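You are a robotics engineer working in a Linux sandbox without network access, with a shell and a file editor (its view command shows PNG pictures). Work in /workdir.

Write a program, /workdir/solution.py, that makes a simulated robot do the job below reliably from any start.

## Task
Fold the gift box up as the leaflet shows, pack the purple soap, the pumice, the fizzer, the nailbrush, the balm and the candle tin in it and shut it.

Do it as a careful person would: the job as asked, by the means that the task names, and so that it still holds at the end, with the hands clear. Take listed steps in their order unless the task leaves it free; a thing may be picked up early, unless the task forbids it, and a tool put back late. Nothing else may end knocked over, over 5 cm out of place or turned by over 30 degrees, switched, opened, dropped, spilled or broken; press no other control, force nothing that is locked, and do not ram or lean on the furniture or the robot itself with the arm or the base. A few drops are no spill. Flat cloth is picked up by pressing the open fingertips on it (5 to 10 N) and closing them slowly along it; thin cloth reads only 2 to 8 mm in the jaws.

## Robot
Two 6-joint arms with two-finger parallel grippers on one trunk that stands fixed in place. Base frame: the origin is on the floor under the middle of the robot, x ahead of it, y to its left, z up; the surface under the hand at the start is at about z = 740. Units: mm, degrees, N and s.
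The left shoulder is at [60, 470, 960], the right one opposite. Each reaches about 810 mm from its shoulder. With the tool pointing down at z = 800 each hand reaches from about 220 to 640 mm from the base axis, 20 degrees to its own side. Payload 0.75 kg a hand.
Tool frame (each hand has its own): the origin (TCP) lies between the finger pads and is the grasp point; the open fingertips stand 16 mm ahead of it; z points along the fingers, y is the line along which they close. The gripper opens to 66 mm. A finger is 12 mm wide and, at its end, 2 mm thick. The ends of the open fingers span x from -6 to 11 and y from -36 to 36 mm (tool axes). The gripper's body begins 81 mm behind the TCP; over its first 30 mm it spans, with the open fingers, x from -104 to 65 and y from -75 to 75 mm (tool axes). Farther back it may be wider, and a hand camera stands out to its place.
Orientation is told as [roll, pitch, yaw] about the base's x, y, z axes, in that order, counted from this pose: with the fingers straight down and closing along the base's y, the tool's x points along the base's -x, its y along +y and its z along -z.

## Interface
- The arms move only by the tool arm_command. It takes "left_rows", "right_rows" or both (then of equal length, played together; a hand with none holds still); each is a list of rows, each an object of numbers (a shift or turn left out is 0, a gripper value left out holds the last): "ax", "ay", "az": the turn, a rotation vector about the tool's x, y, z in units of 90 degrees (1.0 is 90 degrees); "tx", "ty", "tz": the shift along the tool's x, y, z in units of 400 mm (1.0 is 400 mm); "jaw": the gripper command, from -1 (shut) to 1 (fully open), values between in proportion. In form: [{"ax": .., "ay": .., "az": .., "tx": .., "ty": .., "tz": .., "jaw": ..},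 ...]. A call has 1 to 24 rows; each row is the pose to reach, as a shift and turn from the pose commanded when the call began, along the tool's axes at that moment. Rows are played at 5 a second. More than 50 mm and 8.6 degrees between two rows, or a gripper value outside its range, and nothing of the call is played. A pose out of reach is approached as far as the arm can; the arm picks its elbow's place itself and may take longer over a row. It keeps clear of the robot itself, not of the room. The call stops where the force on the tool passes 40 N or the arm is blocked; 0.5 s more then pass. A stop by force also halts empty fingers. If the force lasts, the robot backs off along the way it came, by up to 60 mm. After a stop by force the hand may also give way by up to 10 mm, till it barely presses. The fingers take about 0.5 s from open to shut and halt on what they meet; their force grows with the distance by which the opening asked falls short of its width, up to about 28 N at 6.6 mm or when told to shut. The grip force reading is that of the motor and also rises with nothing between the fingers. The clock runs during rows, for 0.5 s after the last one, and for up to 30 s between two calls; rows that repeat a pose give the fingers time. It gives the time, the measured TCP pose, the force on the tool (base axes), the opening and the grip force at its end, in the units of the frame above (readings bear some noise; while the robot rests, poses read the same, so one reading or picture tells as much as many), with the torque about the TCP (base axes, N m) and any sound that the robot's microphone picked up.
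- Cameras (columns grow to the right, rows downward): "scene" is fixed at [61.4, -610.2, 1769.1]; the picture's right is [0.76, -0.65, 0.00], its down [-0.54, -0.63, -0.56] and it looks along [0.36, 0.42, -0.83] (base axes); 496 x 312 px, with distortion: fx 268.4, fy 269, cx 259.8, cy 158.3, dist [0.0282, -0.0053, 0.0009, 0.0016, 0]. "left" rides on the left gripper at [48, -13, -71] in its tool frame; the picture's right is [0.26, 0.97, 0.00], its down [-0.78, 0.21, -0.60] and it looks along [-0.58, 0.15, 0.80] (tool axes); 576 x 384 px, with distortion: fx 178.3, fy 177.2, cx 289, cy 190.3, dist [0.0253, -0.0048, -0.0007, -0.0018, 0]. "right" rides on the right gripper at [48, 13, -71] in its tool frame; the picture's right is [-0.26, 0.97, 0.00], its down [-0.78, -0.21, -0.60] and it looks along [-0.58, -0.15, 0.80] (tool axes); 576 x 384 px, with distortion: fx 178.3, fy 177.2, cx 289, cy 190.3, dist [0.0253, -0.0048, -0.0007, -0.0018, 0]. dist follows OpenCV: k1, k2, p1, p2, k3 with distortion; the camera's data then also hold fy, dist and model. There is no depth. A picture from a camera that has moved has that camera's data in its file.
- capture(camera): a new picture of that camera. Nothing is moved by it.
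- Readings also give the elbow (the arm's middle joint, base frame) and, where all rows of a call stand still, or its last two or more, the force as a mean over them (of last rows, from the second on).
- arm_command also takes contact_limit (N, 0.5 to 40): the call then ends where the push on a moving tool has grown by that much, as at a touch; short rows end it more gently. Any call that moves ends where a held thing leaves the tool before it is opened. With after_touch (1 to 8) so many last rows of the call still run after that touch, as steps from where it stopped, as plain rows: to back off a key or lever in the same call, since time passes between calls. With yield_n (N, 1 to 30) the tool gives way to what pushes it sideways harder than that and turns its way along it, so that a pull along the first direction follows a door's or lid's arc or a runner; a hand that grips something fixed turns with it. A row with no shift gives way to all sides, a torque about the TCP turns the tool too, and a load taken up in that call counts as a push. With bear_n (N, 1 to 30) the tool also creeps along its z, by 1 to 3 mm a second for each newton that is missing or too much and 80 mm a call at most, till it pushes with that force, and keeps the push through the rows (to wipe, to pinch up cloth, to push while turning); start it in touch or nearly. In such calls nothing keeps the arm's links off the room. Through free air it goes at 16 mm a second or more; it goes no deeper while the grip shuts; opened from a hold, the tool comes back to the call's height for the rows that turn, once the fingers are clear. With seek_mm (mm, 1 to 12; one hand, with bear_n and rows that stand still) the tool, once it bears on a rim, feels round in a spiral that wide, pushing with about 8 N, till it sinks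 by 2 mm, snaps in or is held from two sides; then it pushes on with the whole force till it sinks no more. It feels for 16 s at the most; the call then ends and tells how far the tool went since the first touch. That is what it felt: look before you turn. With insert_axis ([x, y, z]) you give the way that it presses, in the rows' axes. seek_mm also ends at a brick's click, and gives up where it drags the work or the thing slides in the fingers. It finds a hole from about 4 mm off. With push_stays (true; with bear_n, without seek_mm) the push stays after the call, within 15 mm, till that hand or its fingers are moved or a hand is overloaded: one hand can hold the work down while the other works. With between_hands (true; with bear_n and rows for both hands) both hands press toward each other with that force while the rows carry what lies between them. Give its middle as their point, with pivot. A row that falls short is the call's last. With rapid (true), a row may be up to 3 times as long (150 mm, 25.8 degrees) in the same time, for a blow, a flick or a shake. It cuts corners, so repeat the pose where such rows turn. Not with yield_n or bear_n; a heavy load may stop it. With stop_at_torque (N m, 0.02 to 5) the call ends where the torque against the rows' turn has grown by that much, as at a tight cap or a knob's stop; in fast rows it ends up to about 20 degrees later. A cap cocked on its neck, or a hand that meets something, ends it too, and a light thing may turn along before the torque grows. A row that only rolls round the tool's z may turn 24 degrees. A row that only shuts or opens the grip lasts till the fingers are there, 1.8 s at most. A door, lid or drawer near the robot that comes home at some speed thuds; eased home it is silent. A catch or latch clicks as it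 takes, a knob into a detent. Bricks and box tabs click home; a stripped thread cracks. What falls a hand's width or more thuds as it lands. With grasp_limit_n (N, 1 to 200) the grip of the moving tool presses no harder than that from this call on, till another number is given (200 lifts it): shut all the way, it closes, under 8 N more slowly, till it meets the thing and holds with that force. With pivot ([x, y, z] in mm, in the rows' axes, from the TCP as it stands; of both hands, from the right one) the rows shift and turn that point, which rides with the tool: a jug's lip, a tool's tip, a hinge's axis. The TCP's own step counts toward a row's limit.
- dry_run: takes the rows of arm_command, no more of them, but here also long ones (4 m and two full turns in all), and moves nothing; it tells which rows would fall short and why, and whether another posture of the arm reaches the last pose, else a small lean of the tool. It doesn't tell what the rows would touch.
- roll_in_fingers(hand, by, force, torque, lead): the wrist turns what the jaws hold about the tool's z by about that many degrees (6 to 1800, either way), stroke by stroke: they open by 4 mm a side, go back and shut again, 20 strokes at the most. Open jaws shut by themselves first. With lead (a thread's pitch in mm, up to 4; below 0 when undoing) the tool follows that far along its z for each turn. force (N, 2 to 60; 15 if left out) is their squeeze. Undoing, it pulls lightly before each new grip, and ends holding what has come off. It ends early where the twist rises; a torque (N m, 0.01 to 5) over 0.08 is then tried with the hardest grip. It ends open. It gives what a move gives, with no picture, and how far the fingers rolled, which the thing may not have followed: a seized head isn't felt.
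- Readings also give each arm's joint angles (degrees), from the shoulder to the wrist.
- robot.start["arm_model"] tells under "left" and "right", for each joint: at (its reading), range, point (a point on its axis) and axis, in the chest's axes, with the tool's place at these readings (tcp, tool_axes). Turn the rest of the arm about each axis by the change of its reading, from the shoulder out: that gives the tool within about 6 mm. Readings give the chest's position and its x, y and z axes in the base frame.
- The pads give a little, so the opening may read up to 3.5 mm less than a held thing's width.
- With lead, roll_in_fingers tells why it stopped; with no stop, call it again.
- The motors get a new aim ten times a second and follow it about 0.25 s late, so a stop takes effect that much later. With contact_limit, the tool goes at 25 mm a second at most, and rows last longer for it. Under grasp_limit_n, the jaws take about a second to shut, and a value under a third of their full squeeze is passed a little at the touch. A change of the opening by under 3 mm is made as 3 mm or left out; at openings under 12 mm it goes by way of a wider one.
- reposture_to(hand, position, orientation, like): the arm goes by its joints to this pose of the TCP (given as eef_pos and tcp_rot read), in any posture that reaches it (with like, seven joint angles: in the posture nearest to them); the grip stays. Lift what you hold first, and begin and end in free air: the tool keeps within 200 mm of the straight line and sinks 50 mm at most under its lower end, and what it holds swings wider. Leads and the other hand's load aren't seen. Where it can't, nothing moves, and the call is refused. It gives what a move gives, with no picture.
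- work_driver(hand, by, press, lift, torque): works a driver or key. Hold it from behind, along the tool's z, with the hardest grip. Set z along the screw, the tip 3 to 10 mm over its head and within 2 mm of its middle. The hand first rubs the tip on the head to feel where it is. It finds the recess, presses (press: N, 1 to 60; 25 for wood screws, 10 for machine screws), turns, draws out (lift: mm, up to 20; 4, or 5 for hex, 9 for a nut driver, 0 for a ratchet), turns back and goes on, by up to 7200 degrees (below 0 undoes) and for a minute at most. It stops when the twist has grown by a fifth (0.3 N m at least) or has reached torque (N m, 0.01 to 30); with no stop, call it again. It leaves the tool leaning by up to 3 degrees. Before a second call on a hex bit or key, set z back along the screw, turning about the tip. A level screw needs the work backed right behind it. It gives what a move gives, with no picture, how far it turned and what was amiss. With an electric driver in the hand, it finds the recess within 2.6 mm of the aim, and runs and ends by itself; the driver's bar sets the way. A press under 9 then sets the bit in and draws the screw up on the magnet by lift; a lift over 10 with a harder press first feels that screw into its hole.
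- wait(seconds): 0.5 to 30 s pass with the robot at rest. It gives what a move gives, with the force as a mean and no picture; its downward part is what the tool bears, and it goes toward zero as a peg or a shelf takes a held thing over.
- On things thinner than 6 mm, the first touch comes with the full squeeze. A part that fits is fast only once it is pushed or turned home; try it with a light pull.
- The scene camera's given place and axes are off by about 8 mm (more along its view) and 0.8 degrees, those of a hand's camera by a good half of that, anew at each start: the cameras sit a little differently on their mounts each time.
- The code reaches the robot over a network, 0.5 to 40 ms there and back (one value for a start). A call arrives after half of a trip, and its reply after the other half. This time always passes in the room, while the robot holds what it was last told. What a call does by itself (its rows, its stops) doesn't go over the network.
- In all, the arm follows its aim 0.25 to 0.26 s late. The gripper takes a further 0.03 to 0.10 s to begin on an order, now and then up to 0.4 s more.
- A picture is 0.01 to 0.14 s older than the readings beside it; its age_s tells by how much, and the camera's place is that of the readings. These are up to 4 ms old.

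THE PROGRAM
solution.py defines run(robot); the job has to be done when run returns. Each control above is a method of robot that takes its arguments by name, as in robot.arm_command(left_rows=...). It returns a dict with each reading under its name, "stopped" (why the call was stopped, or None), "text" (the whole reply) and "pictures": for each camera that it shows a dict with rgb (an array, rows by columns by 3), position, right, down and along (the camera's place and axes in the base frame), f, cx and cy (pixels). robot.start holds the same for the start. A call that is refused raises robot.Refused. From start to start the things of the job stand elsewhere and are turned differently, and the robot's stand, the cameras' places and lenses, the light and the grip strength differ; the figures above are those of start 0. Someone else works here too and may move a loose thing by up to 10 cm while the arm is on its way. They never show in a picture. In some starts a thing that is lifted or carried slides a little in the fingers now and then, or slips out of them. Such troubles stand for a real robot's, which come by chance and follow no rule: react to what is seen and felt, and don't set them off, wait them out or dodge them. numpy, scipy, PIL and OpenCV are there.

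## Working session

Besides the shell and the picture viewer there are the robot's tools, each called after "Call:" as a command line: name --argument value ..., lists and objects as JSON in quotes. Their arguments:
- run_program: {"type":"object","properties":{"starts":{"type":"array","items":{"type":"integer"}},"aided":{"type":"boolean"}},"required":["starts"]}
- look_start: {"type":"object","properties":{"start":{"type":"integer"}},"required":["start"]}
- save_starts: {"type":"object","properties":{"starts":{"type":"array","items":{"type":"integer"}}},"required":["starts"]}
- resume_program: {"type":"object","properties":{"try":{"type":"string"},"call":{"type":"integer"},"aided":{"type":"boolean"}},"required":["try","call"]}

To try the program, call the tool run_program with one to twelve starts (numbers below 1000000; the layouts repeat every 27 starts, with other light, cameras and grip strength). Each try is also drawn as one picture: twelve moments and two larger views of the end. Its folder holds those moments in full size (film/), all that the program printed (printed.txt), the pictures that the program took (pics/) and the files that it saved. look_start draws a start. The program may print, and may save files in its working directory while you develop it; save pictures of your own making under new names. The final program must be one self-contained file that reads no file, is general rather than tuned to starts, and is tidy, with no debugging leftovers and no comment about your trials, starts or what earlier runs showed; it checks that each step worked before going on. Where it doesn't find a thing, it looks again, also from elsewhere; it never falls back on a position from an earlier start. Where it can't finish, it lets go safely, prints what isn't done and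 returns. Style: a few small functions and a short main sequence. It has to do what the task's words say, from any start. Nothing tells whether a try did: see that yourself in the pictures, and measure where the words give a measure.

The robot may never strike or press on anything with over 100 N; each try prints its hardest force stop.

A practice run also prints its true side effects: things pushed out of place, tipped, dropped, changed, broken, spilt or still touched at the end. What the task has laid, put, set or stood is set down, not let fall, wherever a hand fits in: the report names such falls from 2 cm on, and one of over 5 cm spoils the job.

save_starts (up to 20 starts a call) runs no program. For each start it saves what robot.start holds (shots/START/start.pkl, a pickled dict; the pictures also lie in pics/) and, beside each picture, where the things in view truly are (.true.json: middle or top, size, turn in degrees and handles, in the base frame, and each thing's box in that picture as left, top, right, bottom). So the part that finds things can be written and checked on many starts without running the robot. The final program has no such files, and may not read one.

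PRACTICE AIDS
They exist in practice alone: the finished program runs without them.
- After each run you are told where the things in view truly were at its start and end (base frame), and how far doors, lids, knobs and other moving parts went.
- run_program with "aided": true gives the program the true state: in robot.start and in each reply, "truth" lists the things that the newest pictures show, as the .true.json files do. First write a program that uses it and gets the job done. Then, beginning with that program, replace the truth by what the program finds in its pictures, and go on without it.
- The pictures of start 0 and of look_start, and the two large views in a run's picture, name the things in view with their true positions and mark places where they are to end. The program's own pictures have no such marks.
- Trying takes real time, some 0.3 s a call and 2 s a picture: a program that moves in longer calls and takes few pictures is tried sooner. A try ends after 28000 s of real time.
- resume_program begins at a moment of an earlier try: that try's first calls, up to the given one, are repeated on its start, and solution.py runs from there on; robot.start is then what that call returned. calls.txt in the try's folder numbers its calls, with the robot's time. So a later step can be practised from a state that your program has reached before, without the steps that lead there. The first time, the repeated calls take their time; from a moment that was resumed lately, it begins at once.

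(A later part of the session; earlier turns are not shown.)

```bash
cd /workdir && sed -n 900,1400p solution.py
```

```text
    return image


def best_match(plan, points, stencils):
    """The best score of the stencils, given by their turn, anywhere on a plan, and that place."""
    best = []
    for yaw, image in stencils.items():
        fits = cv2.filter2D(np.float32(plan), -1, image, borderType=cv2.BORDER_CONSTANT)
        best.append((fits.max(), on_table(*points[np.unravel_index(fits.argmax(), fits.shape)][:2], yaw)))
    return max(best, key=lambda b: b[0])


def find_box(pictures, box):
    """The place of the box, folded as it is, on a plan of all the pink seen."""
    points, plan = grid((-100, -700), (1000, 700), 5), 0
    for picture in pictures:
        pink, clear = picture.plan(picture.pink, points)
        plan = plan + clear * np.clip((pink - np.percentile(pink[clear > 0.9], 10) - 0.2) * 10, -1, 1)
    shapes = box.altered(place=np.eye(4)).corners()
    return best_match(np.clip(plan, -1, 1), points, {
        yaw: stencil([shape @ rz(-yaw) for shape in shapes], 5, 400) for yaw in range(0, 360, 4)})[1]


def find_item(picture, item, table):
    """How well a thing shows in a picture, up to 1, and its place."""
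    image, eye = picture.likeness(item.hue, item.tolerance), picture.camera()[:3, 3]
    yaws, slant = range(0, 180, 15), ZERO
    points = grid((190, -620), (830, 620), 4, item.height)
    for cell in (4, 1):
        stencils = {}
        for yaw in [0] if is_round(item) else yaws:
            tops = [patch @ rz(-yaw) for patch in item.patches]
            inside = stencil([np.r_[top, top + item.depth * slant] for top in tops], cell, 64)
            ring = cv2.dilate(inside, np.ones((3, 3)), iterations=int(8 / cell)) - inside
            stencils[yaw] = inside / inside.sum() - 1.6 * ring / ring.sum()
        like, clear = picture.plan(image, points)
        clear *= (np.linalg.norm(points - eye, axis=2) < 1.7 * (eye - points)[..., 2]) & (table.gap(points) > 0)
        score, place = best_match(like * clear + 0.3 * (1 - clear), points, stencils)
        centre, yaw = place[:3, 3] + [0, 0, item.height], heading(place[:3, 0])
        points, yaws = grid(centre - 70, centre + 70, 1, item.height), yaw + np.arange(-21, 22, 3)
        slant = (eye - centre) / (eye - centre)[2]
    return score, place


class Table:
    """A map of where the table is bare, and of how far each spot is from the leaflet: the large thing behind the box."""

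    CELL, CORNER = 8, (150, -620)

    def __init__(self, pictures, box):
        points, bare, seen = grid(self.CORNER, (850, 620), self.CELL), 0, 0
        for picture in pictures:
            wood, clear = picture.plan(picture.likeness(WOOD, 0.15), points)
            bare, seen = bare + wood * clear, seen + clear
        self.bare = np.float32(bare > 0.3 * seen)
        covered = np.uint8((self.bare == 0) & (points[..., 0] > 540) & (abs(points[..., 1]) < 480))
        for shape in box.corners():
            cv2.fillConvexPoly(covered, np.int32(self.cells(shape) + 0.5), 0)
        leaflet = cv2.morphologyEx(covered, cv2.MORPH_OPEN, np.ones((13, 13)))
        self.gaps = np.minimum(cv2.distanceTransform(1 - leaflet, cv2.DIST_L2, 5) * self.CELL, 120)

    def cells(self, points):
        return (points[..., :2] - self.CORNER)[..., ::-1] / self.CELL

    def is_bare(self, point):
        return sample(self.bare, self.cells(point[None]))[0] > 0.5

    def gap(self, points):
        """How near points come to the leaflet, which leans back."""
        return sample(self.gaps, self.cells(points - (points[..., 2:] - TABLE) * [0.3, 0, 0]))


# ---------------------------------------------------------------- looking

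# A view: the spot looked at (its y toward the hand's own side), the hand's tilt, swing and roll, and its distance.
WIDE_VIEWS = [((400, 250), 0, 0, 55, 230), ((260, 400), 0, 0, 0, 230), ((450, 420), 0, 0, -5, 230),
              ((620, 300), 25, 0, 10, 245), ((350, 520), 0, 0, 120, 230), ((620, 200), 25, 0, 165, 230)]
LOW_VIEWS = [((300, 130), 0, 0, -35, 150), ((400, 70), 25, -20, 60, 230), ((420, 170), 25, 50, 10, 170), ((400, 170), 10, 0, 130, 170)]


def viewing(side, spot, tilt, swing, roll, distance):
    s = -SIGN[side]
    point = np.array([spot[0], spot[1] * s, TABLE])
    R = rz(heading(point - shoulder(side)) + swing * s) @ ry(-tilt) @ DOWN @ rz(roll * s)
    return pose(R, point - distance * R[:, 2])


class Job:
    """The robot, and all that it knows of the box and the things."""

    def __init__(self, robot):
        self.rig, self.box = Rig(robot), Box(on_table(0, 0, 0))
        self.belief = Belief(self.rig, self.box)
        self.items, self.halves, self.laid = {}, {}, set()
        self.creases, self.guesses, self.wary = [], [{}], True

    def pictures(self, views):
        """Take both hands from view to view, for as long as pictures are wanted."""
        for view in views:
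            self.rig.travel(jaw=dict.fromkeys(SIGN, OPEN), **{side: viewing(side, *view) for side in SIGN})
            self.rig.wait(0.5)
            for side in SIGN:
                yield Picture(self.rig, side)

    def look_about(self, views):
        """Pictures from where the hands have worked, then from these views and, if the box is low, from above it."""
        low = LOW_VIEWS if self.rig.ceiling < 130 else []
        yield from [Picture(self.rig, side) for side, arm in self.rig.arms.items() if abs(arm.aim[:3] - PARKED).max() > 1]
        yield from self.pictures(low[:1] + views + low[1:])

    def survey(self):
        """Learn how the cameras sit from the hands' own fingers; then find the box, the leaflet and the things."""
        for picture in self.pictures(WIDE_VIEWS[2:0:-1]):
            self.belief.fit(picture, fingers=True)
        pictures = list(self.pictures(WIDE_VIEWS[1:] + WIDE_VIEWS[:1] + LOW_VIEWS))
        self.locate_box(pictures[::-1], [])
        card = tf(self.box.place, solid(-75, 75, -180, 340, CARD, CARD))
        for arm in self.rig.arms.values():
            plans = [picture.plan(picture.rgb, card) for picture in pictures if picture.arm is arm]
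            arm.card_hue = np.median(np.concatenate([hue_of(rgb[clear > 0.9]) for rgb, clear in plans]), 0)
        self.rig.table = Table(pictures, self.box)
        for name in ITEMS:
            self.spot(name, pictures)

    def locate_box(self, pictures, places):
        """Look for the box round these places, and then wherever the pink card lies."""
        before = self.box.place
        for place in places + [find_box(pictures, self.box)]:
            self.box.place = place
            self.belief.loosen(25, {}, self.guesses)
            if sum(self.belief.fit(picture) for picture in pictures) > 1:
                return
        self.box.place = before
        raise Trouble("the box is not to be seen")

    def expect(self, creases, *outcomes):
        """Note which creases the next moves work on, and how they may come out besides as they are."""
        self.creases, self.guesses = creases, [{}] + [dict(zip(creases, angles)) for angles in outcomes]

    def know(self, angles):
        """Note creases whose angles are known from what the fingers felt."""
        self.box.angle.update(angles)
        self.expect([])

    def check(self, side):
        """Look once more from close by; a box that is not where it was calls for a new plan."""
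        self.belief.loosen(4, dict.fromkeys(self.creases[:1], 2))
        self.belief.fit(Picture(self.rig, side))
        if self.belief.baffled and self.wary:
            self.wary = False
            raise Trouble("the box does not lie as it did")

    def review(self):
        """Look at the box after work on it until all is sure: from where the hands are, then from elsewhere."""
        self.rig.rise()
        bent = {name: 2 for name in NAMES if abs(self.box.angle[name]) > 5}
        self.belief.loosen(14, {**bent, **dict.fromkeys(self.creases, 9)}, self.guesses)
        pictures, seen = [], False
        for picture in self.look_about(WIDE_VIEWS[:2]):
            pictures.append(picture)
            seen |= self.belief.fit(picture)
            if seen and self.belief.is_sure(self.creases[:1]):
                break
        if not seen:
            self.guesses.append({"back": 0, "lid": 0})
            self.locate_box(pictures[::-1], [self.box.place])
        self.rig.ceiling = max(110, max(corners[:, 2].max() for corners in self.box.corners()) - TABLE + 40)
        self.expect([])

    def spot(self, name, pictures, least=0.55):
        """Note where a thing shows best, looking no further once it shows clearly; tells whether it shows."""
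        others, best = [place[:2, 3] for other, place in self.items.items() if other != name], least
        for picture in pictures:
            for item in [ITEMS[name], *TUMBLED.get(name, [])]:
                score, place = find_item(picture, item, self.rig.table)
                if score > best and all(np.linalg.norm(place[:2, 3] - other) > 20 for other in others):
                    best, self.items[name] = score, place
            if best > 0.76:
                break
        return best > least

    def seek(self, name):
        self.items.pop(name, None)
        self.rig.rise()
        if not self.spot(name, self.look_about(WIDE_VIEWS[1:] + WIDE_VIEWS[:1])):
            raise Trouble("the %s is not to be seen" % name)


# ---------------------------------------------------------------- folding

TILTS, FLIPS = (-24, -12, 0, 12, 24), (1, -1)
SIDES, WINGS = ("side+", "side-"), ("wing+", "wing-")
PRISED = 13     # from this angle on, a finger gets behind a panel's edge


def on_arc(radius, angle, behind=CARD / 2):
    """In a crease's frame, a point just behind a panel that stands at this angle."""
    return ry(-angle) @ [radius, 0, -behind]


def across(box, name, point, along, lean, tilt, flip, tip, skew=0):
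    """The pose of a hand set across a crease, with a fingertip at a point of the crease's frame."""
    crease = box.crease(name)
    return tool_at(tf(crease, np.add(point, [0, along, 0])), straddling(heading(-crease[:3, 0]) + skew, lean, tilt, flip), tip)


def pinching(box, name, radius, along, tilt, flip, lead=0):
    """The pose of a hand that holds a panel by its faces; untilted, the fingers point at the crease."""
    F = box.crease(name) @ pose(ry(-box.angle[name]))
    R = F[:3, :3] @ ry(-lead) @ np.array([[0, 0, -1], [-1, 0, 0], [0, 1, 0]]) @ ry(tilt) @ rz(90 - 90 * flip)
    return tool_at(tf(F, (radius, along, 0)), R)


def behind(box, T, back=45, up=0):
    """A pose shifted toward the lid's end of the box, and up."""
    return pose(p=box.place[:3, :3] @ (0, back, up)) @ T


def awkward(way):
    return (way[0] / 20) ** 2 + 0.4 * abs(way[1])


def alongs(name):
    """Where along its crease a panel may be taken."""
    return (-60, -30, 0, 30, 60) if name.startswith("side") else (0,)


def hover(job, side, T, jaw):
    """Bring one hand over its work, with the other out of the way, and look."""
    job.rig.travel(jaw={side: jaw}, **{side: raised(T, 110)})
    job.rig.follow(side, [raised(T, 50)], 25)
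    job.check(side)


def lever(job, *names):
    """Prise a flat panel, the handiest of these, off the table: one finger stands in its crease, the other lifts its edge."""
    rig, box, trim = job.rig, job.box, 0

    def grip(name, lean, way):
        return across(box, name, (-6, 0, 0), way[0], lean + trim, *way[1:], fingertip(-way[2], reach_of(name) + 6))

    side, (name, way) = choose(rig, lambda side: [
        ([grip(name, -3, way), grip(name, 48, way), rig.arms[side].pressing(grip(name, 48, way), down(19))], awkward(way), OPEN, -35, (name, way))
        for name in names for way in itertools.product(alongs(name), TILTS, FLIPS)])
    arm, width = rig.arms[side], reach_of(name)
    tip = fingertip(-way[2], width + 6)
    job.expect([name], [20])
    hover(job, side, grip(name, 0, way), OPEN)
    for _ in range(5):
        level = rig.land(side, grip(name, -3.5, way), tip, 19, min(OPEN, width + 14))
        outward, before, lean = box.crease(name)[:3, 0], arm.now(), 0
        rig.follow(side, [(raised(grip(name, a, way), level), down(19)) for a in np.linspace(-3, -1, 5)], 12, tip, width - 14, 13)
        while lean < 48 and arm.width > width - 8 and arm.squeeze > 4:
            rig.follow(side, [(raised(grip(name, a, way), level), down(19) - 5 * outward) for a in lean + np.linspace(0, 12, 8)], 12, tip)
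            lean += 12
        drift = (tf(arm.now(), fingertip()) - tf(before, fingertip())) @ outward
        bent = lean > 36 or (lean > 24 and arm.squeeze > 4)
        rig.follow(side, [raised(grip(name, lean, way), level + 4)], 12, tip)
        rig.follow(side, [raised(grip(name, lean + 2, way), level + h) for h in (8, 11, 13, 13, 13)], 12, tip, [arm.width, OPEN, OPEN], 200)
        rig.follow(side, [raised(grip(name, 0, way), level + 11)], 12, tip)
        rig.follow(side, [raised(grip(name, 0, way), 60)])
        if bent:
            return job.know({name: 19})
        trim += 1.5 * np.sign(drift) * (lean <= 12)
        job.check(side)


def fold_ways(box, name, places):
    """Ways to take a prised-up panel: where along it, the hand's tilt, which finger is behind, how deep."""
    depth = np.clip(reach_of(name) * np.sin(np.radians(box.angle[name])), 0, 22)
    return list(itertools.product(places, TILTS, FLIPS, [depth]))


def gripping(box, name, angle, way):
    """The upright hand that shuts on a panel at this angle, with the outer finger behind its edge."""
    width, (along, tilt, flip, depth) = reach_of(name), way
    gap = min(depth / np.tan(np.radians(angle)), width * np.cos(np.radians(angle)))
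    return across(box, name, on_arc(width, angle, 0) - [0, 0, depth], along, 0, tilt, flip, fingertip(flip, gap + CARD))


def gape(box, name):
    return OPEN if box.angle[name] < 65 else 34


def astride(box, name, way):
    """The upright, open hand with a panel between its fingers."""
    point = on_arc(reach_of(name), box.angle[name], 0) + [12, 0, -way[3]]
    return across(box, name, point, way[0], 0, *way[1:3], fingertip(way[2], gape(box, name)))


def leaning(box, name, lean, way, front=0):
    """The hand that holds a panel by its faces and leans it over, with the front wall raised so far."""
    point = on_arc(reach_of(name) - way[3], 90 + lean - np.clip(lean, 0, 6) - front, 0)
    return across(box.altered({"front": front}) if front else box, name, point, way[0], lean, *way[1:3], fingertip())


def must_pinch(job, side, name):
    if not 0.8 < job.rig.arms[side].width < 12:
        job.expect([name], *[[angle] for angle in range(-60 * ("ear" in name), 111, 22)])
        raise Trouble("the %s is not between the fingers" % name)


def stand_up(job, side, name, way):
    """Shut the fingers on a prised-up panel while rising, so that it stands up between them."""
    rig, box = job.rig, job.box
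    angle, tip, level = box.angle[name], fingertip(-way[2], OPEN), 0
    if angle < 25:
        level = rig.land(side, astride(box, name, way), tip, 0)
    else:
        rig.follow(side, [astride(box, name, way)])
    angles = np.degrees(np.arctan2(1, np.linspace(1 / np.tan(np.radians(angle)), 0, int(abs(90 - angle) / 8) + 3)))
    path = [raised(gripping(box, name, a, way), level + lift) for a, lift in zip(angles, np.linspace(1, 10, len(angles)))]
    rig.follow(side, path[:1] * 2 + path, tip=tip, jaw=[0], limit=22)
    rig.follow(side, path[-1:] * 2 + [raised(path[-1], -6)], limit=200)
    must_pinch(job, side, name)
    return level


def fold(job, name):
    """Take a prised-up panel by its faces and lean it over, so that it springs back to nearly upright."""
    rig, box = job.rig, job.box
    side, way = choose(rig, lambda side: [([astride(box, name, way), leaning(box, name, 52, way)], awkward(way), OPEN, -20, way)
                                          for way in fold_ways(box, name, alongs(name))])
    job.expect([name], [48], [77])
    hover(job, side, astride(box, name, way), gape(box, name))
    level = stand_up(job, side, name, way)
    rig.follow(side, [raised(leaning(box, name, a, way), level + 4 - a / 13) for a in np.linspace(0, 52, 6)])
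    rig.wait(2)
    must_pinch(job, side, name)
    rig.follow(side, [raised(leaning(box, name, a, way), level) for a in np.linspace(52, -5, 6)])
    rig.follow(side, [leaning(box, name, -5, way)] * 3 + [raised(leaning(box, name, -5, way), 55)], 25, jaw=[30])


def ironing(box, name, angle, way):
    """The shut, leaning hand that rests on a panel's edge with the back of a finger."""
    return across(box, name, on_arc(reach_of(name), angle), way[0], 48, *way[1:3], np.array([3.4, -8 * way[2], 2]))


def iron(job, name, end, press):
    """Press a standing panel far over by its edge: the push is nearly straight down, so the box stays put."""
    rig, box, start = job.rig, job.box, job.box.angle[name]
    side, way = choose(rig, lambda side: [([ironing(box, name, a, way) for a in (start, end)], awkward(way), 0, -10, way)
                                          for way in itertools.product(alongs(name), TILTS, FLIPS)])
    ears = [ear for ear in PANELS if PANELS[ear][0] == name]
    job.expect([name] + ears, [88, -15, -15], [90, -33, -33], [112, -40, -40])
    rig.travel(jaw={side: 0}, **{side: raised(ironing(box, name, start, way), 60)})
    inward, tip = -box.crease(name)[:3, 0], np.array([3.4, -8 * way[2], 2])
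    rig.follow(side, [raised(ironing(box, name, start, way), 6), (ironing(box, name, start, way), down(5) + inward)] + [
        (ironing(box, name, a, way), down(np.interp(a, [105, 135], [17, press])) + inward * np.interp(a, [100, 130], [5, 0]))
        for a in np.linspace(start, end, 14)], 12, tip)
    rig.wait(3)
    rig.follow(side, [ironing(box, name, a, way) for a in np.linspace(end, 90, 5)] + [raised(ironing(box, name, 90, way), 30)])


def carry(job, target):
    """Move the box along the table by a side wall, toward a place."""
    rig, box = job.rig, job.box

    def grips(name, way, share):
        return [leaning(box.altered(place=between(box.place, target, f)), name, 0, way) for f in np.linspace(0, share, 5)]

    side, (name, way, share) = choose(rig, lambda side: [
        ([astride(box, name, way)] + grips(name, way, share)[::2], awkward(way) + 90 * (1 - share), 40, 50, (name, way, share))
        for name in SIDES if box.angle[name] > PRISED for way in fold_ways(box, name, alongs(name)) for share in (1, 0.5)])
    job.expect([name], [max(48, box.angle[name])])
    hover(job, side, astride(box, name, way), gape(box, name))
    level = stand_up(job, side, name, way)
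    path = [raised(T, level) for T in grips(name, way, share)]
    rig.follow(side, [raised(T, 2) for T in path] + path[-1:])
    box.place = between(box.place, target, share)
    rig.follow(side, path[-1:] * 3, jaw=[gape(box, name)])
    rig.follow(side, [raised(path[-1], 50)], 25)


def slide(job, target):
    """Press the open fingertips on the middle of the flat blank and draw it along the table, toward a place."""
    rig, box = job.rig, job.box

    def stances(turn, tilt, share):
        places = [between(box.place, target, f) for f in np.linspace(0, share, 5)]
        return [tool_at(tf(place, (0, 55, CARD)), straddling(heading(place[:3, 0]) + turn, 0, tilt)) for place in places]

    side, (path, share) = choose(rig, lambda side: [
        (stances(*way), 0.4 * abs(way[1]) + 90 * (1 - way[2]), OPEN, 40, (stances(*way), way[2]))
        for way in itertools.product(range(0, 360, 30), TILTS, (1, 0.5))])
    hover(job, side, path[0], OPEN)
    level = rig.land(side, path[0], fingertip(), 12)
    rig.follow(side, [(raised(T, level), down(12)) for T in path], 8)
    box.place = between(box.place, target, share)
    let_go(job, side)


def take_places(job, options, spots, jaw, floor, press):
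    """One hand comes to press the card down at one of the spots, the other over the start of its work."""
    rig, box = job.rig, job.box

    def holds(hand):
        return [([tool_at(box.point(*spot, CARD), R)], cost, 0, floor, (spot, R))
                for spot in spots for R, cost in natural_turns(hand, box.point(*spot, 0))]

    side, (start, way), (spot, R) = choose_pair(rig, options, holds)
    holder, hold = OTHER[side], tool_at(box.point(*spot, CARD / 2), R)
    lift = TABLE + 120 - min(tf(T, fingertip())[2] for T in (start, hold))
    rig.travel(jaw={side: jaw, holder: 0}, **{side: raised(start, lift), holder: raised(hold, lift)})
    job.check(holder)
    rig.move(**{side: rig.arms[side].line([raised(start, 50)], 25), holder: rig.arms[holder].line([raised(hold, 50)], 25)})
    rig.land(holder, tool_at(box.point(*spot, CARD / 2), R), fingertip(), press)
    job.check(side)
    return side, way


def let_go(job, holder):
    job.rig.follow(holder, [job.rig.arms[holder].goal()])
    job.rig.rise()


def fold_ear(job, name):
    """Pinch an ear from above and twist it round while the other hand keeps the blank from turning."""
    rig, box, end = job.rig, job.box, 152
    wall, up = PANELS[name][0], np.sign(box.crease(name)[2, 1])

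    def grip(angle, flip, stand=87):
        return pinching(box.altered({name: max(angle, -12), wall: stand}), name, 44, 6 * up, 90 * up, flip, 3 * (angle > 20))

    def options(hand):
        paths = {flip: [grip(a, flip) for a in np.linspace(box.angle[name], end, 6)] for flip in FLIPS}
        return [(poses, 0, 10, 60, (poses[0], flip)) for flip, poses in paths.items()]

    job.expect([name], [-60], [-30], [0], [40])
    side, flip = take_places(job, options, [(0, -117 if name.startswith("back") else 120)], 60, 60, 12)
    start = box.angle[name]
    rig.follow(side, [grip(start, flip, box.angle[wall])])
    rig.follow(side, [grip(start, flip, box.angle[wall])], jaw=0)
    must_pinch(job, side, name)
    rig.follow(side, [grip(a, flip) for a in np.linspace(start, end, 12)])
    rig.wait(4)
    must_pinch(job, side, name)
    job.know({name: 89})
    rig.follow(side, [grip(a, flip) for a in np.linspace(end, 88, 6)])
    rig.follow(side, [grip(88, flip)], jaw=24)
    let_go(job, OTHER[side])


def scooping(box, angle, way):
    """The open hand, leaning outward, whose outer finger is behind the front wall."""
    lean = np.interp(angle, [15, 60], [-52, -60])
    return across(box, "front", on_arc(45, angle, 2), way[0], lean, *way[1:3], fingertip(way[2], OPEN))


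def tucking(box, total, way):
    """The pose and the opening with one finger behind the front wall and one on the inner wall, rolled so far."""
    front, rim, radius, height = (np.interp(total, [140, 180, 230, 270], values) for values in (
        [83, 80, 83, 90], [0, 6, 25, 80], [32, 33, 33, 33], [37, 34, 26, 20]))
    inner = on_arc(51, front, 0) + on_arc(6.9, front + rim, 0) + on_arc(radius, total, 2)
    outer = on_arc(height, front, 2)
    width = np.linalg.norm(inner - outer) - 1
    return across(box, "front", outer, way[0], -heading((inner - outer)[::2] * [-1, 1]), *way[1:3], fingertip(way[2], width)), width


def rim_pressing(box, way, shift=0):
    """The shut hand that stands on the rim near one end, leaning off that end, with its tips' edges across the rim."""
    end, tilt, swing, flip = way
    return tool_at(box.point(64 * end, -85 + shift, 56), rz(box.yaw() + swing) @ ry(tilt * end) @ DOWN @ rz(90 * flip))


def lift_front(job, side, way):
    """Bend the inner wall and lift the front wall by it, till that stays up far enough for a finger to get behind."""
    rig, box = job.rig, job.box
    level = stand_up(job, side, "inner", way)
    rig.follow(side, [(raised(leaning(box, "inner", a, way), level), down(4)) for a in np.linspace(0, 34, 4)])
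    rig.wait(3)
    rig.follow(side, [raised(leaning(box, "inner", 34 - a / 9, way, a), level) for a in np.linspace(0, 62, 8)], 6)
    rig.wait(2)
    rig.follow(side, [raised(leaning(box, "inner", 5, way, 30), level)])
    rig.follow(side, [raised(leaning(box, "inner", 5, way, 30), level)] * 3, jaw=[OPEN])
    return level


def tuck_front(job, side, way, start, level):
    """Push the front wall upright with one finger, roll the inner wall down with the other, and squeeze the two."""
    rig, box = job.rig, job.box
    crease = box.crease("front")[:3, :3]
    rig.follow(side, [(raised(scooping(box, a, way), level), crease @ on_arc(0, a, -4.5 * (a > 20))) for a in np.linspace(start, 88, 12)], 8)
    if (tf(rig.arms[side].now(), fingertip()) - tf(rig.arms[side].goal(), fingertip())) @ crease[:, 0] > 4.5:
        raise Trouble("the front wall does not come upright")
    rig.follow(side, [(raised(tucking(box, 140, way)[0], level), crease @ [-3, 0, -2])] * 4, jaw=[OPEN, tucking(box, 140, way)[1]])
    for totals in np.split(np.linspace(144, 270, 20), 5):
        poses, widths = zip(*[tucking(box, t, way) for t in totals])
        force = crease @ [-np.interp(totals[-1], [190, 270], [2, 6]), 0, -3]
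        rig.follow(side, [(raised(T, level), force) for T in poses], 5, jaw=[rig.arms[side].jaw, *widths])
        if rig.arms[side].width > widths[-1] + 9:
            raise Trouble("the inner wall does not roll down")
    rig.follow(side, [(raised(poses[-1], level), force)] * 6, jaw=[0])


def lock_front(job, side, way):
    """While one hand eases its squeeze of the double wall, the other presses the rim flat, so that the tabs click in."""
    rig, box, presser = job.rig, job.box, OTHER[side]
    stay, hold = (rig.arms[side].goal(), down(6)), rig.arms[presser].goal()
    box.angle.update(front=90, rim=60, inner=120)
    rig.follow(side, [stay] * 2)
```

```bash
cd /workdir && sed -n 1400,1890p solution.py
```

```text
    rig.follow(side, [stay] * 2)
    rig.follow(presser, [hold, raised(hold, 25), behind(box, hold, 70, 100)], 25)
    rig.move(**{presser: rig.arms[presser].swing([rig.arms[presser].solve(behind(box, rim_pressing(box, way), 170, 60))])})
    for back in (90, 0):
        rig.follow(presser, [behind(box, rim_pressing(box, way), back, 25)], 25)
        job.belief.loosen(6, {})
        job.belief.fit(Picture(rig, presser))
    for shift in (0, 5, -5):
        T = rim_pressing(box, way, shift)
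        rig.follow(presser, [raised(T, 12), raised(T, 5), (T, down(6)), (T, down(22)), (T, down(22))])
        for limit in (14, 8, 4):
            rig.follow(side, [stay] * 4, limit=limit)
        rig.follow(side, [stay] * 4, jaw=[13])
        if rig.clicks >= 2:
            job.know({"front": 89, "rim": 88, "inner": 92})
            break
        rig.follow(side, [stay] * 4, jaw=[0], limit=200)
        rig.follow(presser, [raised(T, 12)])
    rig.follow(side, [stay[0]] * 4, jaw=[30 if rig.clicks >= 2 else OPEN])
    rig.follow(presser, [raised(T, 20), behind(box, T, 90, 40)], 20)


def roll_front(job):
    """Raise the front wall, unless it stands already, roll the inner wall down over the ears and lock it."""
    rig, box = job.rig, job.box
    flat, start = box.angle["front"] < 18, max(12, box.angle["front"] - 18)

    def poses(way):
        first = ([astride(box, "inner", way), leaning(box, "inner", 34, way), leaning(box, "inner", 27, way, 62)] if flat
                 else [scooping(box, start, way) @ pose(p=(0, 0, -45))])
        return first + [scooping(box, 25, way), tucking(box, 268, way)[0]]

    options = [(poses(way), 0.2 * abs(way[1]), 30, 10, (poses(way)[0], way)) for way in fold_ways(box, "inner", (-28, 28))]
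    presses = [(rim_pressing(box, way), way) for way in itertools.product(FLIPS, (30, 38), range(-40, 41, 20), FLIPS)]
    side, (first, way), press = choose_pair(
        rig, lambda hand: [(path[-1:], cost - room, 10, 10, result) for room, cost, path, _, result in ranked(rig, hand, options)],
        lambda hand: [([behind(box, T, 170, 60), T, rig.arms[hand].pressing(T, down(22))], 0.2 * abs(way[2]), 0, 0, way)
                      for T, way in presses])
    job.expect(["front", "rim", "inner"], [0, 0, 50], [26, 3, 62], [50, 2, 65], [50, 30, 75], [89, 48, 112])
    take_places(job, lambda hand: [o for o in options if hand == side and o[4][1] == way], [(0, 35), (0, 55)], OPEN, 50, 20)
    if not flat:
        rig.follow(side, [first], 25)
    tuck_front(job, side, way, start, lift_front(job, side, way) if flat else 0)
    lock_front(job, side, press)


def shutting(box, total, way):
    """The shut hand behind the lid, when back wall and lid together are folded so far."""
    swing, roll = way
    back = min(total, 90)
    along, under, lean = (np.interp(total, [17, 50, 90, 180], values) for values in (
        [302, 293, 282, 272], [16, 6, 3, 2], [60, 62, 48, 22]))
    point = tf(box.altered({"back": back, "lid": total - back}).panel("lid"), (0, along, -under))
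    return tool_at(point, rz(box.yaw() - 90 + swing) @ ry(-lean) @ DOWN @ rz(roll))


def shutting_ways(box, totals):
    return [([shutting(box, a, way) for a in totals], 0.2 * abs(way[0]), 0, 8, way)
            for way in itertools.product((-30, 0, 30), range(0, 360, 90))]


def raise_back(job):
    """Lift the lid by one of its wings, then push it upright from behind, which folds the back wall up."""
    rig, box = job.rig, job.box

    def grip(angle, way):
        name, tilt, flip = way
        back = np.sign(box.crease(name)[:3, 1] @ box.place[:3, 1])
        return pinching(box.altered({"back": angle, "lid": 0}), name, 24, -28 * back, tilt * back, flip)

    start = box.angle["back"]
    job.expect(["back"], [17], [40])
    side, way = take_places(job, lambda hand: [
        ([grip(a, way) for a in (start, 30, 60)], 0, 30, 10, (grip(start, way), way))
        for way in itertools.product(WINGS, (20, 32, 44), FLIPS)], [(0, -10), (-30, -10), (30, -10)], 30, 62, 16)
    arm = rig.arms[side]
    rig.follow(side, [grip(start, way)])
    rig.follow(side, [grip(start, way)], jaw=0)
    must_pinch(job, side, way[0])
    rig.follow(side, [grip(a, way) for a in np.linspace(start, 60, 8)], 15)
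    rig.wait(2)
    rig.follow(side, [grip(a, way) for a in np.linspace(60, 32, 4)], 15)
    rig.follow(side, [grip(32, way)] * 2 + [grip(32, way) @ pose(p=(0, 0, -110))], 25, jaw=[30])
    job.belief.loosen(3, {"back": 8, "lid": 1}, [{"back": a} for a in (0, 17, 30)])
    job.belief.fit(Picture(rig, side))
    start = box.angle["back"]
    if start < 10:
        raise Trouble("the lid did not stay up")
    _, way = choose(rig, lambda hand: shutting_ways(box, (start, 60, 94)) if hand == side else [])
    rig.move(jaw={side: 0}, **{side: arm.swing([arm.solve(behind(box, shutting(box, start, way), 45, 130))])})
    rig.follow(side, [behind(box, shutting(box, start, way))], 30)
    rig.follow(side, [shutting(box, a, way) for a in np.linspace(start, 94, 8)], 15)
    rig.wait(3)
    rig.follow(side, [shutting(box, a, way) for a in np.linspace(94, 38, 5)] + [behind(box, shutting(box, 38, way))], 20)
    let_go(job, OTHER[side])


def fronting(box, way, y, z):
    """The shut hand that points at the box from in front of it."""
    return across(box, "front", (-91.5 - y, 0, z - CARD / 2), way[0], -55, *way[1:3], fingertip())


def shut_lid(job):
    """One hand pushes the lid over from behind; the other steadies the box, then bends the flap in behind the front wall."""
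    rig, box = job.rig, job.box
    start = box.angle["back"] + box.angle["lid"]
    side, way, guide = choose_pair(
        rig, lambda hand: shutting_ways(box, (start, 90, 135, 168)),
        lambda hand: [([fronting(box, way, -84, 55), fronting(box, way, -72, 64)], awkward(way), 0, 15, way)
                      for way in itertools.product([0], TILTS, FLIPS)])
    helper, arm = OTHER[side], rig.arms[side]
    job.expect(["lid", "back"], [10, 50], [45, 55], [72, 85], [90, 90])
    rig.travel(jaw={side: 0, helper: 0}, **{side: behind(box, shutting(box, start, way)), helper: fronting(box, guide, -150, 120)})
    job.check(helper)
    rig.follow(helper, [fronting(box, guide, -84, 80), fronting(box, guide, -84, 63), (fronting(box, guide, -84, 55), down(12))])
    rig.follow(side, [shutting(box, a, way) for a in np.linspace(start, 140, 10)], 18)
    rig.follow(helper, [fronting(box, guide, -84, 58), fronting(box, guide, -108, 80)])
    rig.follow(side, [shutting(box, a, way) for a in (150, 161)])
    rig.follow(helper, [fronting(box, guide, -66, 82)], 6)
    rig.move(**{side: arm.line([shutting(box, 173, way)], 4), helper: rig.arms[helper].line([fronting(box, guide, -66, 65)], 2)})
    rig.follow(helper, [fronting(box, guide, -125, 75)])
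    if arm.lag() < 8:
        rig.follow(side, [shutting(box, 177, way)], 4)
    if arm.lag() < 8:
        rig.follow(side, [(shutting(box, 180, way), down(10))], 4)
        rig.wait(2)
    rig.follow(side, [shutting(box, a, way) for a in (172, 160, 140)], 12)
    rig.follow(helper, [fronting(box, guide, -170, 120)], 25)


# ---------------------------------------------------------------- moving the things

# In the box: a thing's place across it, and the heading along which the fingers hold it there.
# The first three share one half of the box, the last three the other.
SLOTS = {"pumice": (43, 0), "purple soap": (-7, 0), "balm": (-52, 90), "nailbrush": (3, 0), "candle tin": (-43, 90), "fizzer": (46, 90)}


def width_of(name):
    return np.ptp(ITEMS[name].outline[:, 1])


def outline_in_box(job, name):
    return tf(inv(job.box.place) @ job.items[name], ITEMS[name].outline)


def is_within(job, name):
    return name in job.items and abs(outline_in_box(job, name).mean(0)[:2]).max() < 85


def is_packed(job, name):
    """Whether a thing was laid in the box, not dropped, and leaves room for the wings and the flap."""
    return name in job.laid and (abs(outline_in_box(job, name)[:, :2] - [0, 4]) < [80, 83]).all()


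def raised_card(box):
    """Points along the edges of the panels that stand up."""
    points = np.concatenate([tf(box.panel(name), OUTLINE[1][OUTLINE[0] == k]) for k, name in enumerate(NAMES)])
    return points[points[:, 2] > TABLE + 20]


def clash(job, name):
    """A measure of how much the box or the other things are in the way of a hand that takes a thing and sets out for a pose."""
    tops = [tf(place, ITEMS[other].outline * share + [0, 0, ITEMS[other].height])
            for other, place in job.items.items() if other != name for share in (1, 0.5)]
    tree, hand = cKDTree(np.concatenate([raised_card(job.box), *tops])), hand_points(min(OPEN, width_of(name) + 12))

    def measure(grip, goal):
        poses = [raised(grip, 15 * k) for k in range(3)] + [between(raised(grip, 45), goal, f) for f in np.linspace(0, 0.75, 6)]
        return 2 * np.isfinite(tree.query([tf(T, hand) for T in poses], distance_upper_bound=10)[0]).sum()

    return measure


def gripping_item(place, way, floor=0):
    """The hand astride a thing, turned, tilted and leaning so, with its lowest fingertip on the floor."""
    turn, tilt, lean = way
    height = floor + OPEN / 2 * np.sin(np.radians(abs(lean))) + 5 * np.sin(np.radians(abs(tilt)))
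    return tool_at(place[:3, 3] + [0, 0, height], straddling(heading(place[:3, 0]) + turn, lean, tilt))


def item_ways(name, tilts=(0,), leans=(0,), skews=(0,)):
    turns = [(turn, 0) for turn in range(0, 360, 30)] if is_round(ITEMS[name]) else [(90 * flip + s, s) for flip in FLIPS for s in skews]
    return [((turn, tilt, lean), 0.4 * abs(tilt) + 0.16 * lean ** 2 + abs(skew)) for turn, skew in turns for tilt in tilts for lean in leans]


def eyeing(grip):
    """The pose over a grip from which the thing is in view."""
    return raised(grip @ pose(p=(0, 0, -70)), 45)


def take(job, side, name, way, floor=0):
    """Come over a thing, look at it again, grip it and lift it."""
    rig, arm, before = job.rig, job.rig.arms[side], job.items[name]
    job.laid.discard(name)
    rig.travel(jaw={side: min(OPEN, width_of(name) + (12 if floor else 24))}, **{side: eyeing(gripping_item(before, way))})
    if not job.spot(name, [Picture(rig, side)], 0.42) or np.linalg.norm((job.items[name] - before)[:2, 3]) > 25:
        raise Trouble("the %s does not lie where it did" % name)
    turn = wrapped(heading(job.items[name][:3, 0]) - heading(before[:3, 0]), 180) * (not is_round(ITEMS[name]))
    grip = gripping_item(on_table(*job.items[name][:2, 3], heading(before[:3, 0]) + turn), way, floor)
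    rig.follow(side, [raised(grip, 40), raised(grip, 30)], 30)
    rig.follow(side, [raised(grip, 10)])
    if arm.lag() > 5:
        raise Trouble("a finger came down on the %s" % name)
    level, held = rig.land(side, grip, fingertip(), 0), raised(grip, 6 - abs(way[2]) / 2.2)
    rig.follow(side, [raised(held, level)] * 2)
    rig.follow(side, [raised(held, level)] * 4, jaw=[0], limit=22)
    must_hold(arm, name)
    outline = tf(job.items[name], ITEMS[name].outline) + [0, 0, floor]
    arm.load = tf(inv(held), np.r_[outline, outline + [0, 0, ITEMS[name].height]])
    rig.follow(side, [raised(grip, 45)], 15)
    must_hold(arm, name)


def must_hold(arm, name):
    if not 15 < arm.width < width_of(name) + 8:
        raise Trouble("the %s is not held well" % name)


def set_down(job, side, name, grip, place):
    """Lower the thing into its place and let go."""
    must_hold(job.rig.arms[side], name)
    job.rig.follow(side, [raised(grip, 36)], 20)
    must_hold(job.rig.arms[side], name)
    job.rig.put_down(side)
    job.items[name] = place
    job.rig.follow(side, [eyeing(grip)], 30)


def card_gap(box, point):
    """How far a point is from the folded box, or from the flat blank wherever it may yet be taken."""
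    if box.angle["front"] > 45:
        return np.linalg.norm((raised_card(box) - point)[:, :2], axis=1).min() - 20
    places = [between(box.place, home(box, "sides"), f) for f in np.linspace(0, 1, 6)] + [home(box, key) for key in HOMES]
    return min(np.linalg.norm((tf(place, OUTLINE[1]) - point)[:, :2], axis=1).min() for place in places)


def is_handy(job, point):
    """Whether a thing there is out of the box's way and can be taken from straight above."""
    reach = min(np.linalg.norm((point - shoulder(side))[:2]) for side in SIGN)
    return point[0] > 265 and reach < 565 and job.rig.gap(point[None])[0] > 95 and card_gap(job.box, point) > 80


def drag(job, name):
    """Press the fingertips on a thing that no grip gets at, and draw it toward where the hands have room."""
    rig, top = job.rig, job.items[name][:3, 3] + [0, 0, ITEMS[name].height]
    goal = top + 70 * unit([430, 450 * np.sign(top[1]), top[2]] - top)

    def stroke(side, tilt, swing, roll):
        turn = rz(heading(top - shoulder(side)) + swing)
        return [tool_at(point, turn @ ry(-a) @ DOWN @ rz(roll)) for point, a in ((top, tilt), (goal, 0.55 * tilt))]

    side, (start, end) = choose(rig, lambda side: [
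        ([raised(path[0], 90), *path], 0.3 * abs(way[0]), 0, 8, path)
        for way in itertools.product(range(-24, 57, 4), (-20, 0, 20), range(0, 360, 45)) for path in [stroke(side, *way)]])
    rig.travel(jaw={side: 0}, **{side: raised(start, 90)})
    rig.follow(side, [raised(start, 25)], 25)
    level = rig.land(side, start, fingertip(), 7)
    rig.follow(side, [(raised(end, level), down(7))], 8)
    let_go(job, side)
    job.seek(name)


def park(job, name):
    """Put a thing down on bare table toward the end where it lies, as far from the others as can be."""
    rig, place = job.rig, job.items[name]
    others = cKDTree([p[:3, 3] for other, p in job.items.items() if other != name])
    row = [np.array([x, y * np.sign(place[1, 3]), TABLE]) for x in range(280, 621, 20) for y in (490, 510)]
    spots = [(min(others.query(p)[0], 130) - 0.02 * np.linalg.norm(p - place[:3, 3]), p) for p in row
             if is_handy(job, p) and others.query(p)[0] > 75 and rig.table.is_bare(p + [0, 40 * np.sign(p[1]), 0])]
    spots = sorted(spots, key=lambda s: -s[0])[:8:2]

    def options(side):
        for (merit, spot), (way, cost) in itertools.product(spots, ways):
            turn = heading(spot - shoulder(side)) - heading(place[:3, 3] - shoulder(side))
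            target = on_table(*spot[:2], heading(place[:3, 0]) + turn)
            grip, end = gripping_item(place, way), gripping_item(target, way)
            past_lid = [pose(p=(0, spot[1] - place[1, 3], 45)) @ grip] if job.box.angle["back"] > 10 else []
            path = past_lid + [raised(end, 45)]
            if rig.arms[side].reaches(grip):
                poses = [eyeing(grip), grip, raised(grip, 70), *past_lid, end, raised(end, 70)]
                yield poses, cost - 0.5 * merit + brushing(grip, path[0]), OPEN, 24, (way, path, target)

    ways, brushing = item_ways(name, range(-40, 41, 10), (-23, -17, -9, 0, 9, 17, 23), (-24, -12, 0, 12, 24)), clash(job, name)
    try:
        side, (way, path, target) = choose(rig, options)
    except NoRoom:
        return drag(job, name)
    take(job, side, name, way)
    rig.follow(side, path, 25)
    set_down(job, side, name, gripping_item(target, way), target)


def slot(job, name):
    """A thing's place in the box; those on the lid's side of the table go to the back."""
    if not job.halves:
        first, second = np.split(np.array([outline_in_box(job, other)[:, 1].mean() for other in SLOTS]), 2)
        job.halves = dict(zip(SLOTS, np.repeat([44, -35] if first.sum() > second.sum() else [-35, 44], 3)))
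    return job.box.place @ pose(rz(SLOTS[name][1] + 90), (SLOTS[name][0], job.halves[name], 0))


def pack(job, name):
    """Carry a thing low, round the raised lid, into its place in the box."""
    rig, box, place = job.rig, job.box, job.items[name]
    (u, v), within, brushing = outline_in_box(job, name).mean(0)[:2], is_within(job, name), clash(job, name)
    if not (within or is_handy(job, place[:3, 3])):
        park(job, name)
        job.expect(["back"], [0], [14])
        return job.review()
    near = -148 * np.sign(box.place[0, 0])
    lane = [(0.75 * near, 420, 60), (near, 320, 74), (near, 200, 78), (0.87 * near, 90, 78)]
    corners = [] if within else lane if v > 100 else [(np.clip(u, -50, 50), -160, 72)]

    def route(flip, turn):
        """Above the table, above the walls, and on the floor of the box."""
        R = ry(-13 * (v > 100)) @ straddling(box.yaw() + 90 - 90 * flip)
        end = gripping_item(slot(job, name), (turn, 0, 0), CARD)
        return [tool_at(box.point(*corner), R) for corner in corners] + [raised(end, 70), end]

    def options(side):
        grips = [(gripping_item(place, way), way) for way, _ in item_ways(name)]
        return [([eyeing(grip), grip, *path, eyeing(path[-1])],
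                 0.05 * np.linalg.norm(untwist(inv(grip) @ path[0])[3:]) + brushing(grip, path[0]), width_of(name), 60, (way, flip, turn))
                for flip in FLIPS for turn in (90, 270) for path in [route(flip, turn)] for grip, way in grips
                if np.linalg.norm(untwist(inv(path[0]) @ path[-1])[3:]) < 100]

    side, (way, flip, turn) = choose(rig, options)
    take(job, side, name, way, CARD * within)
    rig.follow(side, [raised(rig.arms[side].goal(), 28 * within)] + route(flip, turn)[:-1], 25)
    job.belief.loosen(3, {})
    job.belief.fit(Picture(rig, side))
    set_down(job, side, name, route(flip, turn)[-1], slot(job, name))
    job.laid.add(name)
    picture = Picture(rig, side)
    job.belief.loosen(3, {})
    job.belief.fit(picture)
    job.spot(name, [picture])
    rig.follow(side, [raised(T, 40) for T in route(flip, turn)[-3::-1]], 40)


# ---------------------------------------------------------------- the job

# Where the hands have room for each kind of work, for a blank whose lid lies to the left.
HOMES = {"sides": (395, -70, 0), "back ears": (365, 25, 0), "front ears": (365, -25, 0), "front": (398, -45, 0),
         "lid": (410, -10, -3), "packing": (402, 6, -9)}


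def home(box, key):
    x, y, yaw = HOMES[key]
    return on_table(x, y, yaw) if box.place[0, 0] > 0 else on_table(x, -y, 180 - yaw)


def attempt(job, act):
    """Try a step; gives the trouble that ended it, if any, with the hands freed."""
    try:
        act()
    except Trouble as trouble:
        if not isinstance(trouble, NoRoom):
            print("Mishap:", trouble)
        job.rig.free()
        return trouble


def make_room(job, place):
    """Move the box, with whatever lies in it, to one of its homes."""
    move = carry if max(map(job.box.angle.get, SIDES)) > PRISED else slide
    contents = {name: inv(job.box.place) @ job.items[name] for name in job.items if is_within(job, name)}
    attempt(job, lambda: move(job, home(job.box, place)))
    job.review()
    job.items.update({name: job.box.place @ spot for name, spot in contents.items()})


def work_on_box(job, what, place, done, act):
    """Do a step until it shows as done; where the hands lack room, the box is moved."""
    job.wary = True
    for _ in range(7):
        if done():
            return
        trouble = attempt(job, act)
        job.review()
        if isinstance(trouble, NoRoom):
            make_room(job, place)
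    if not done():
        raise Trouble("could not " + what)


def work_on_item(job, what, name, done, act):
    """Move a thing until it shows where it belongs; after a mishap it is looked for anew."""
    job.wary = True
    if name not in job.items:
        job.seek(name)
    for _ in range(7):
        if done():
            return
        trouble = attempt(job, lambda: act(job, name))
        if isinstance(trouble, NoRoom) and act is pack:
            make_room(job, "packing")
        elif trouble:
            job.seek(name)
    if not done():
        raise Trouble("could not %s the %s" % (what, name))


def bend(job, name, place, goal, press=0):
    """Prise a panel up, fold it and iron its crease, as far as it takes to make it stay at the goal."""
    angle = job.box.angle

    def act():
        if angle[name] < PRISED:
            lever(job, name)
        elif angle[name] < 65:
            fold(job, name)
        else:
            iron(job, name, 158, press)

    work_on_box(job, "fold up the " + name, place, lambda: angle[name] >= goal, act)


def clear_table(job):
    for name in sorted(ITEMS, key=lambda name: -job.items[name][0, 3] if name in job.items else 0):
        work_on_item(job, "put aside", name, lambda: is_handy(job, job.items[name][:3, 3]), park)


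def fold_sides(job):
    box = job.box

    def is_straight():
        return (abs(untwist(inv(box.place) @ home(box, "sides"))) < [20, 40, 1, 1, 1, 8]).all()

    work_on_box(job, "prise up a side", "sides", lambda: max(map(box.angle.get, SIDES)) > PRISED, lambda: lever(job, *SIDES))
    if max(map(box.angle.get, SIDES)) < 65:
        work_on_box(job, "straighten the blank", "sides", is_straight, lambda: carry(job, home(box, "sides")))
    for goal, name in itertools.product((PRISED, 82), SIDES):
        bend(job, name, "sides", goal, 11)


def fold_front(job):
    angle = job.box.angle

    def act():
        if angle["front"] < 18:
            bend(job, "inner", "front", PRISED)
        roll_front(job)

    bend(job, "inner", "front", PRISED)
    for end in ("back", "front"):
        for name in (end + " ear+", end + " ear-"):
            work_on_box(job, "fold in the " + name, end + " ears", lambda: angle[name] > 75, lambda: fold_ear(job, name))
    work_on_box(job, "roll the front wall", "front", lambda: job.rig.clicks >= 2, act)


def fold_lid(job):
    angle = job.box.angle

    def act():
        if min(map(angle.get, WINGS)) < 75:
            for goal, name in itertools.product((PRISED, 86), WINGS):
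                bend(job, name, "lid", goal, 5)
        raise_back(job)

    bend(job, "flap", "lid", 65)
    work_on_box(job, "raise the back wall", "lid", lambda: angle["back"] > 24, act)


def pack_things(job):
    make_room(job, "packing")
    for name in SLOTS:
        trouble = attempt(job, lambda: work_on_item(job, "pack", name, lambda: is_packed(job, name), pack))
        if trouble and not is_within(job, name):
            raise trouble


def shut_box(job):
    angle = job.box.angle
    work_on_box(job, "shut the lid", "packing", lambda: angle["back"] + angle["lid"] > 175,
                lambda: shut_lid(job) if angle["back"] > 10 else raise_back(job))


STEPS = [Job.survey, clear_table, fold_sides, fold_front, fold_lid, pack_things, shut_box]


def run(robot):
    job = Job(robot)
    for k, step in enumerate(STEPS):
        if all(attempt(job, lambda: step(job)) for _ in range(2)):
            print("Not done:", ", ".join(left.__name__.replace("_", " ") for left in STEPS[k:]))
            break
    attempt(job, job.rig.travel)
```

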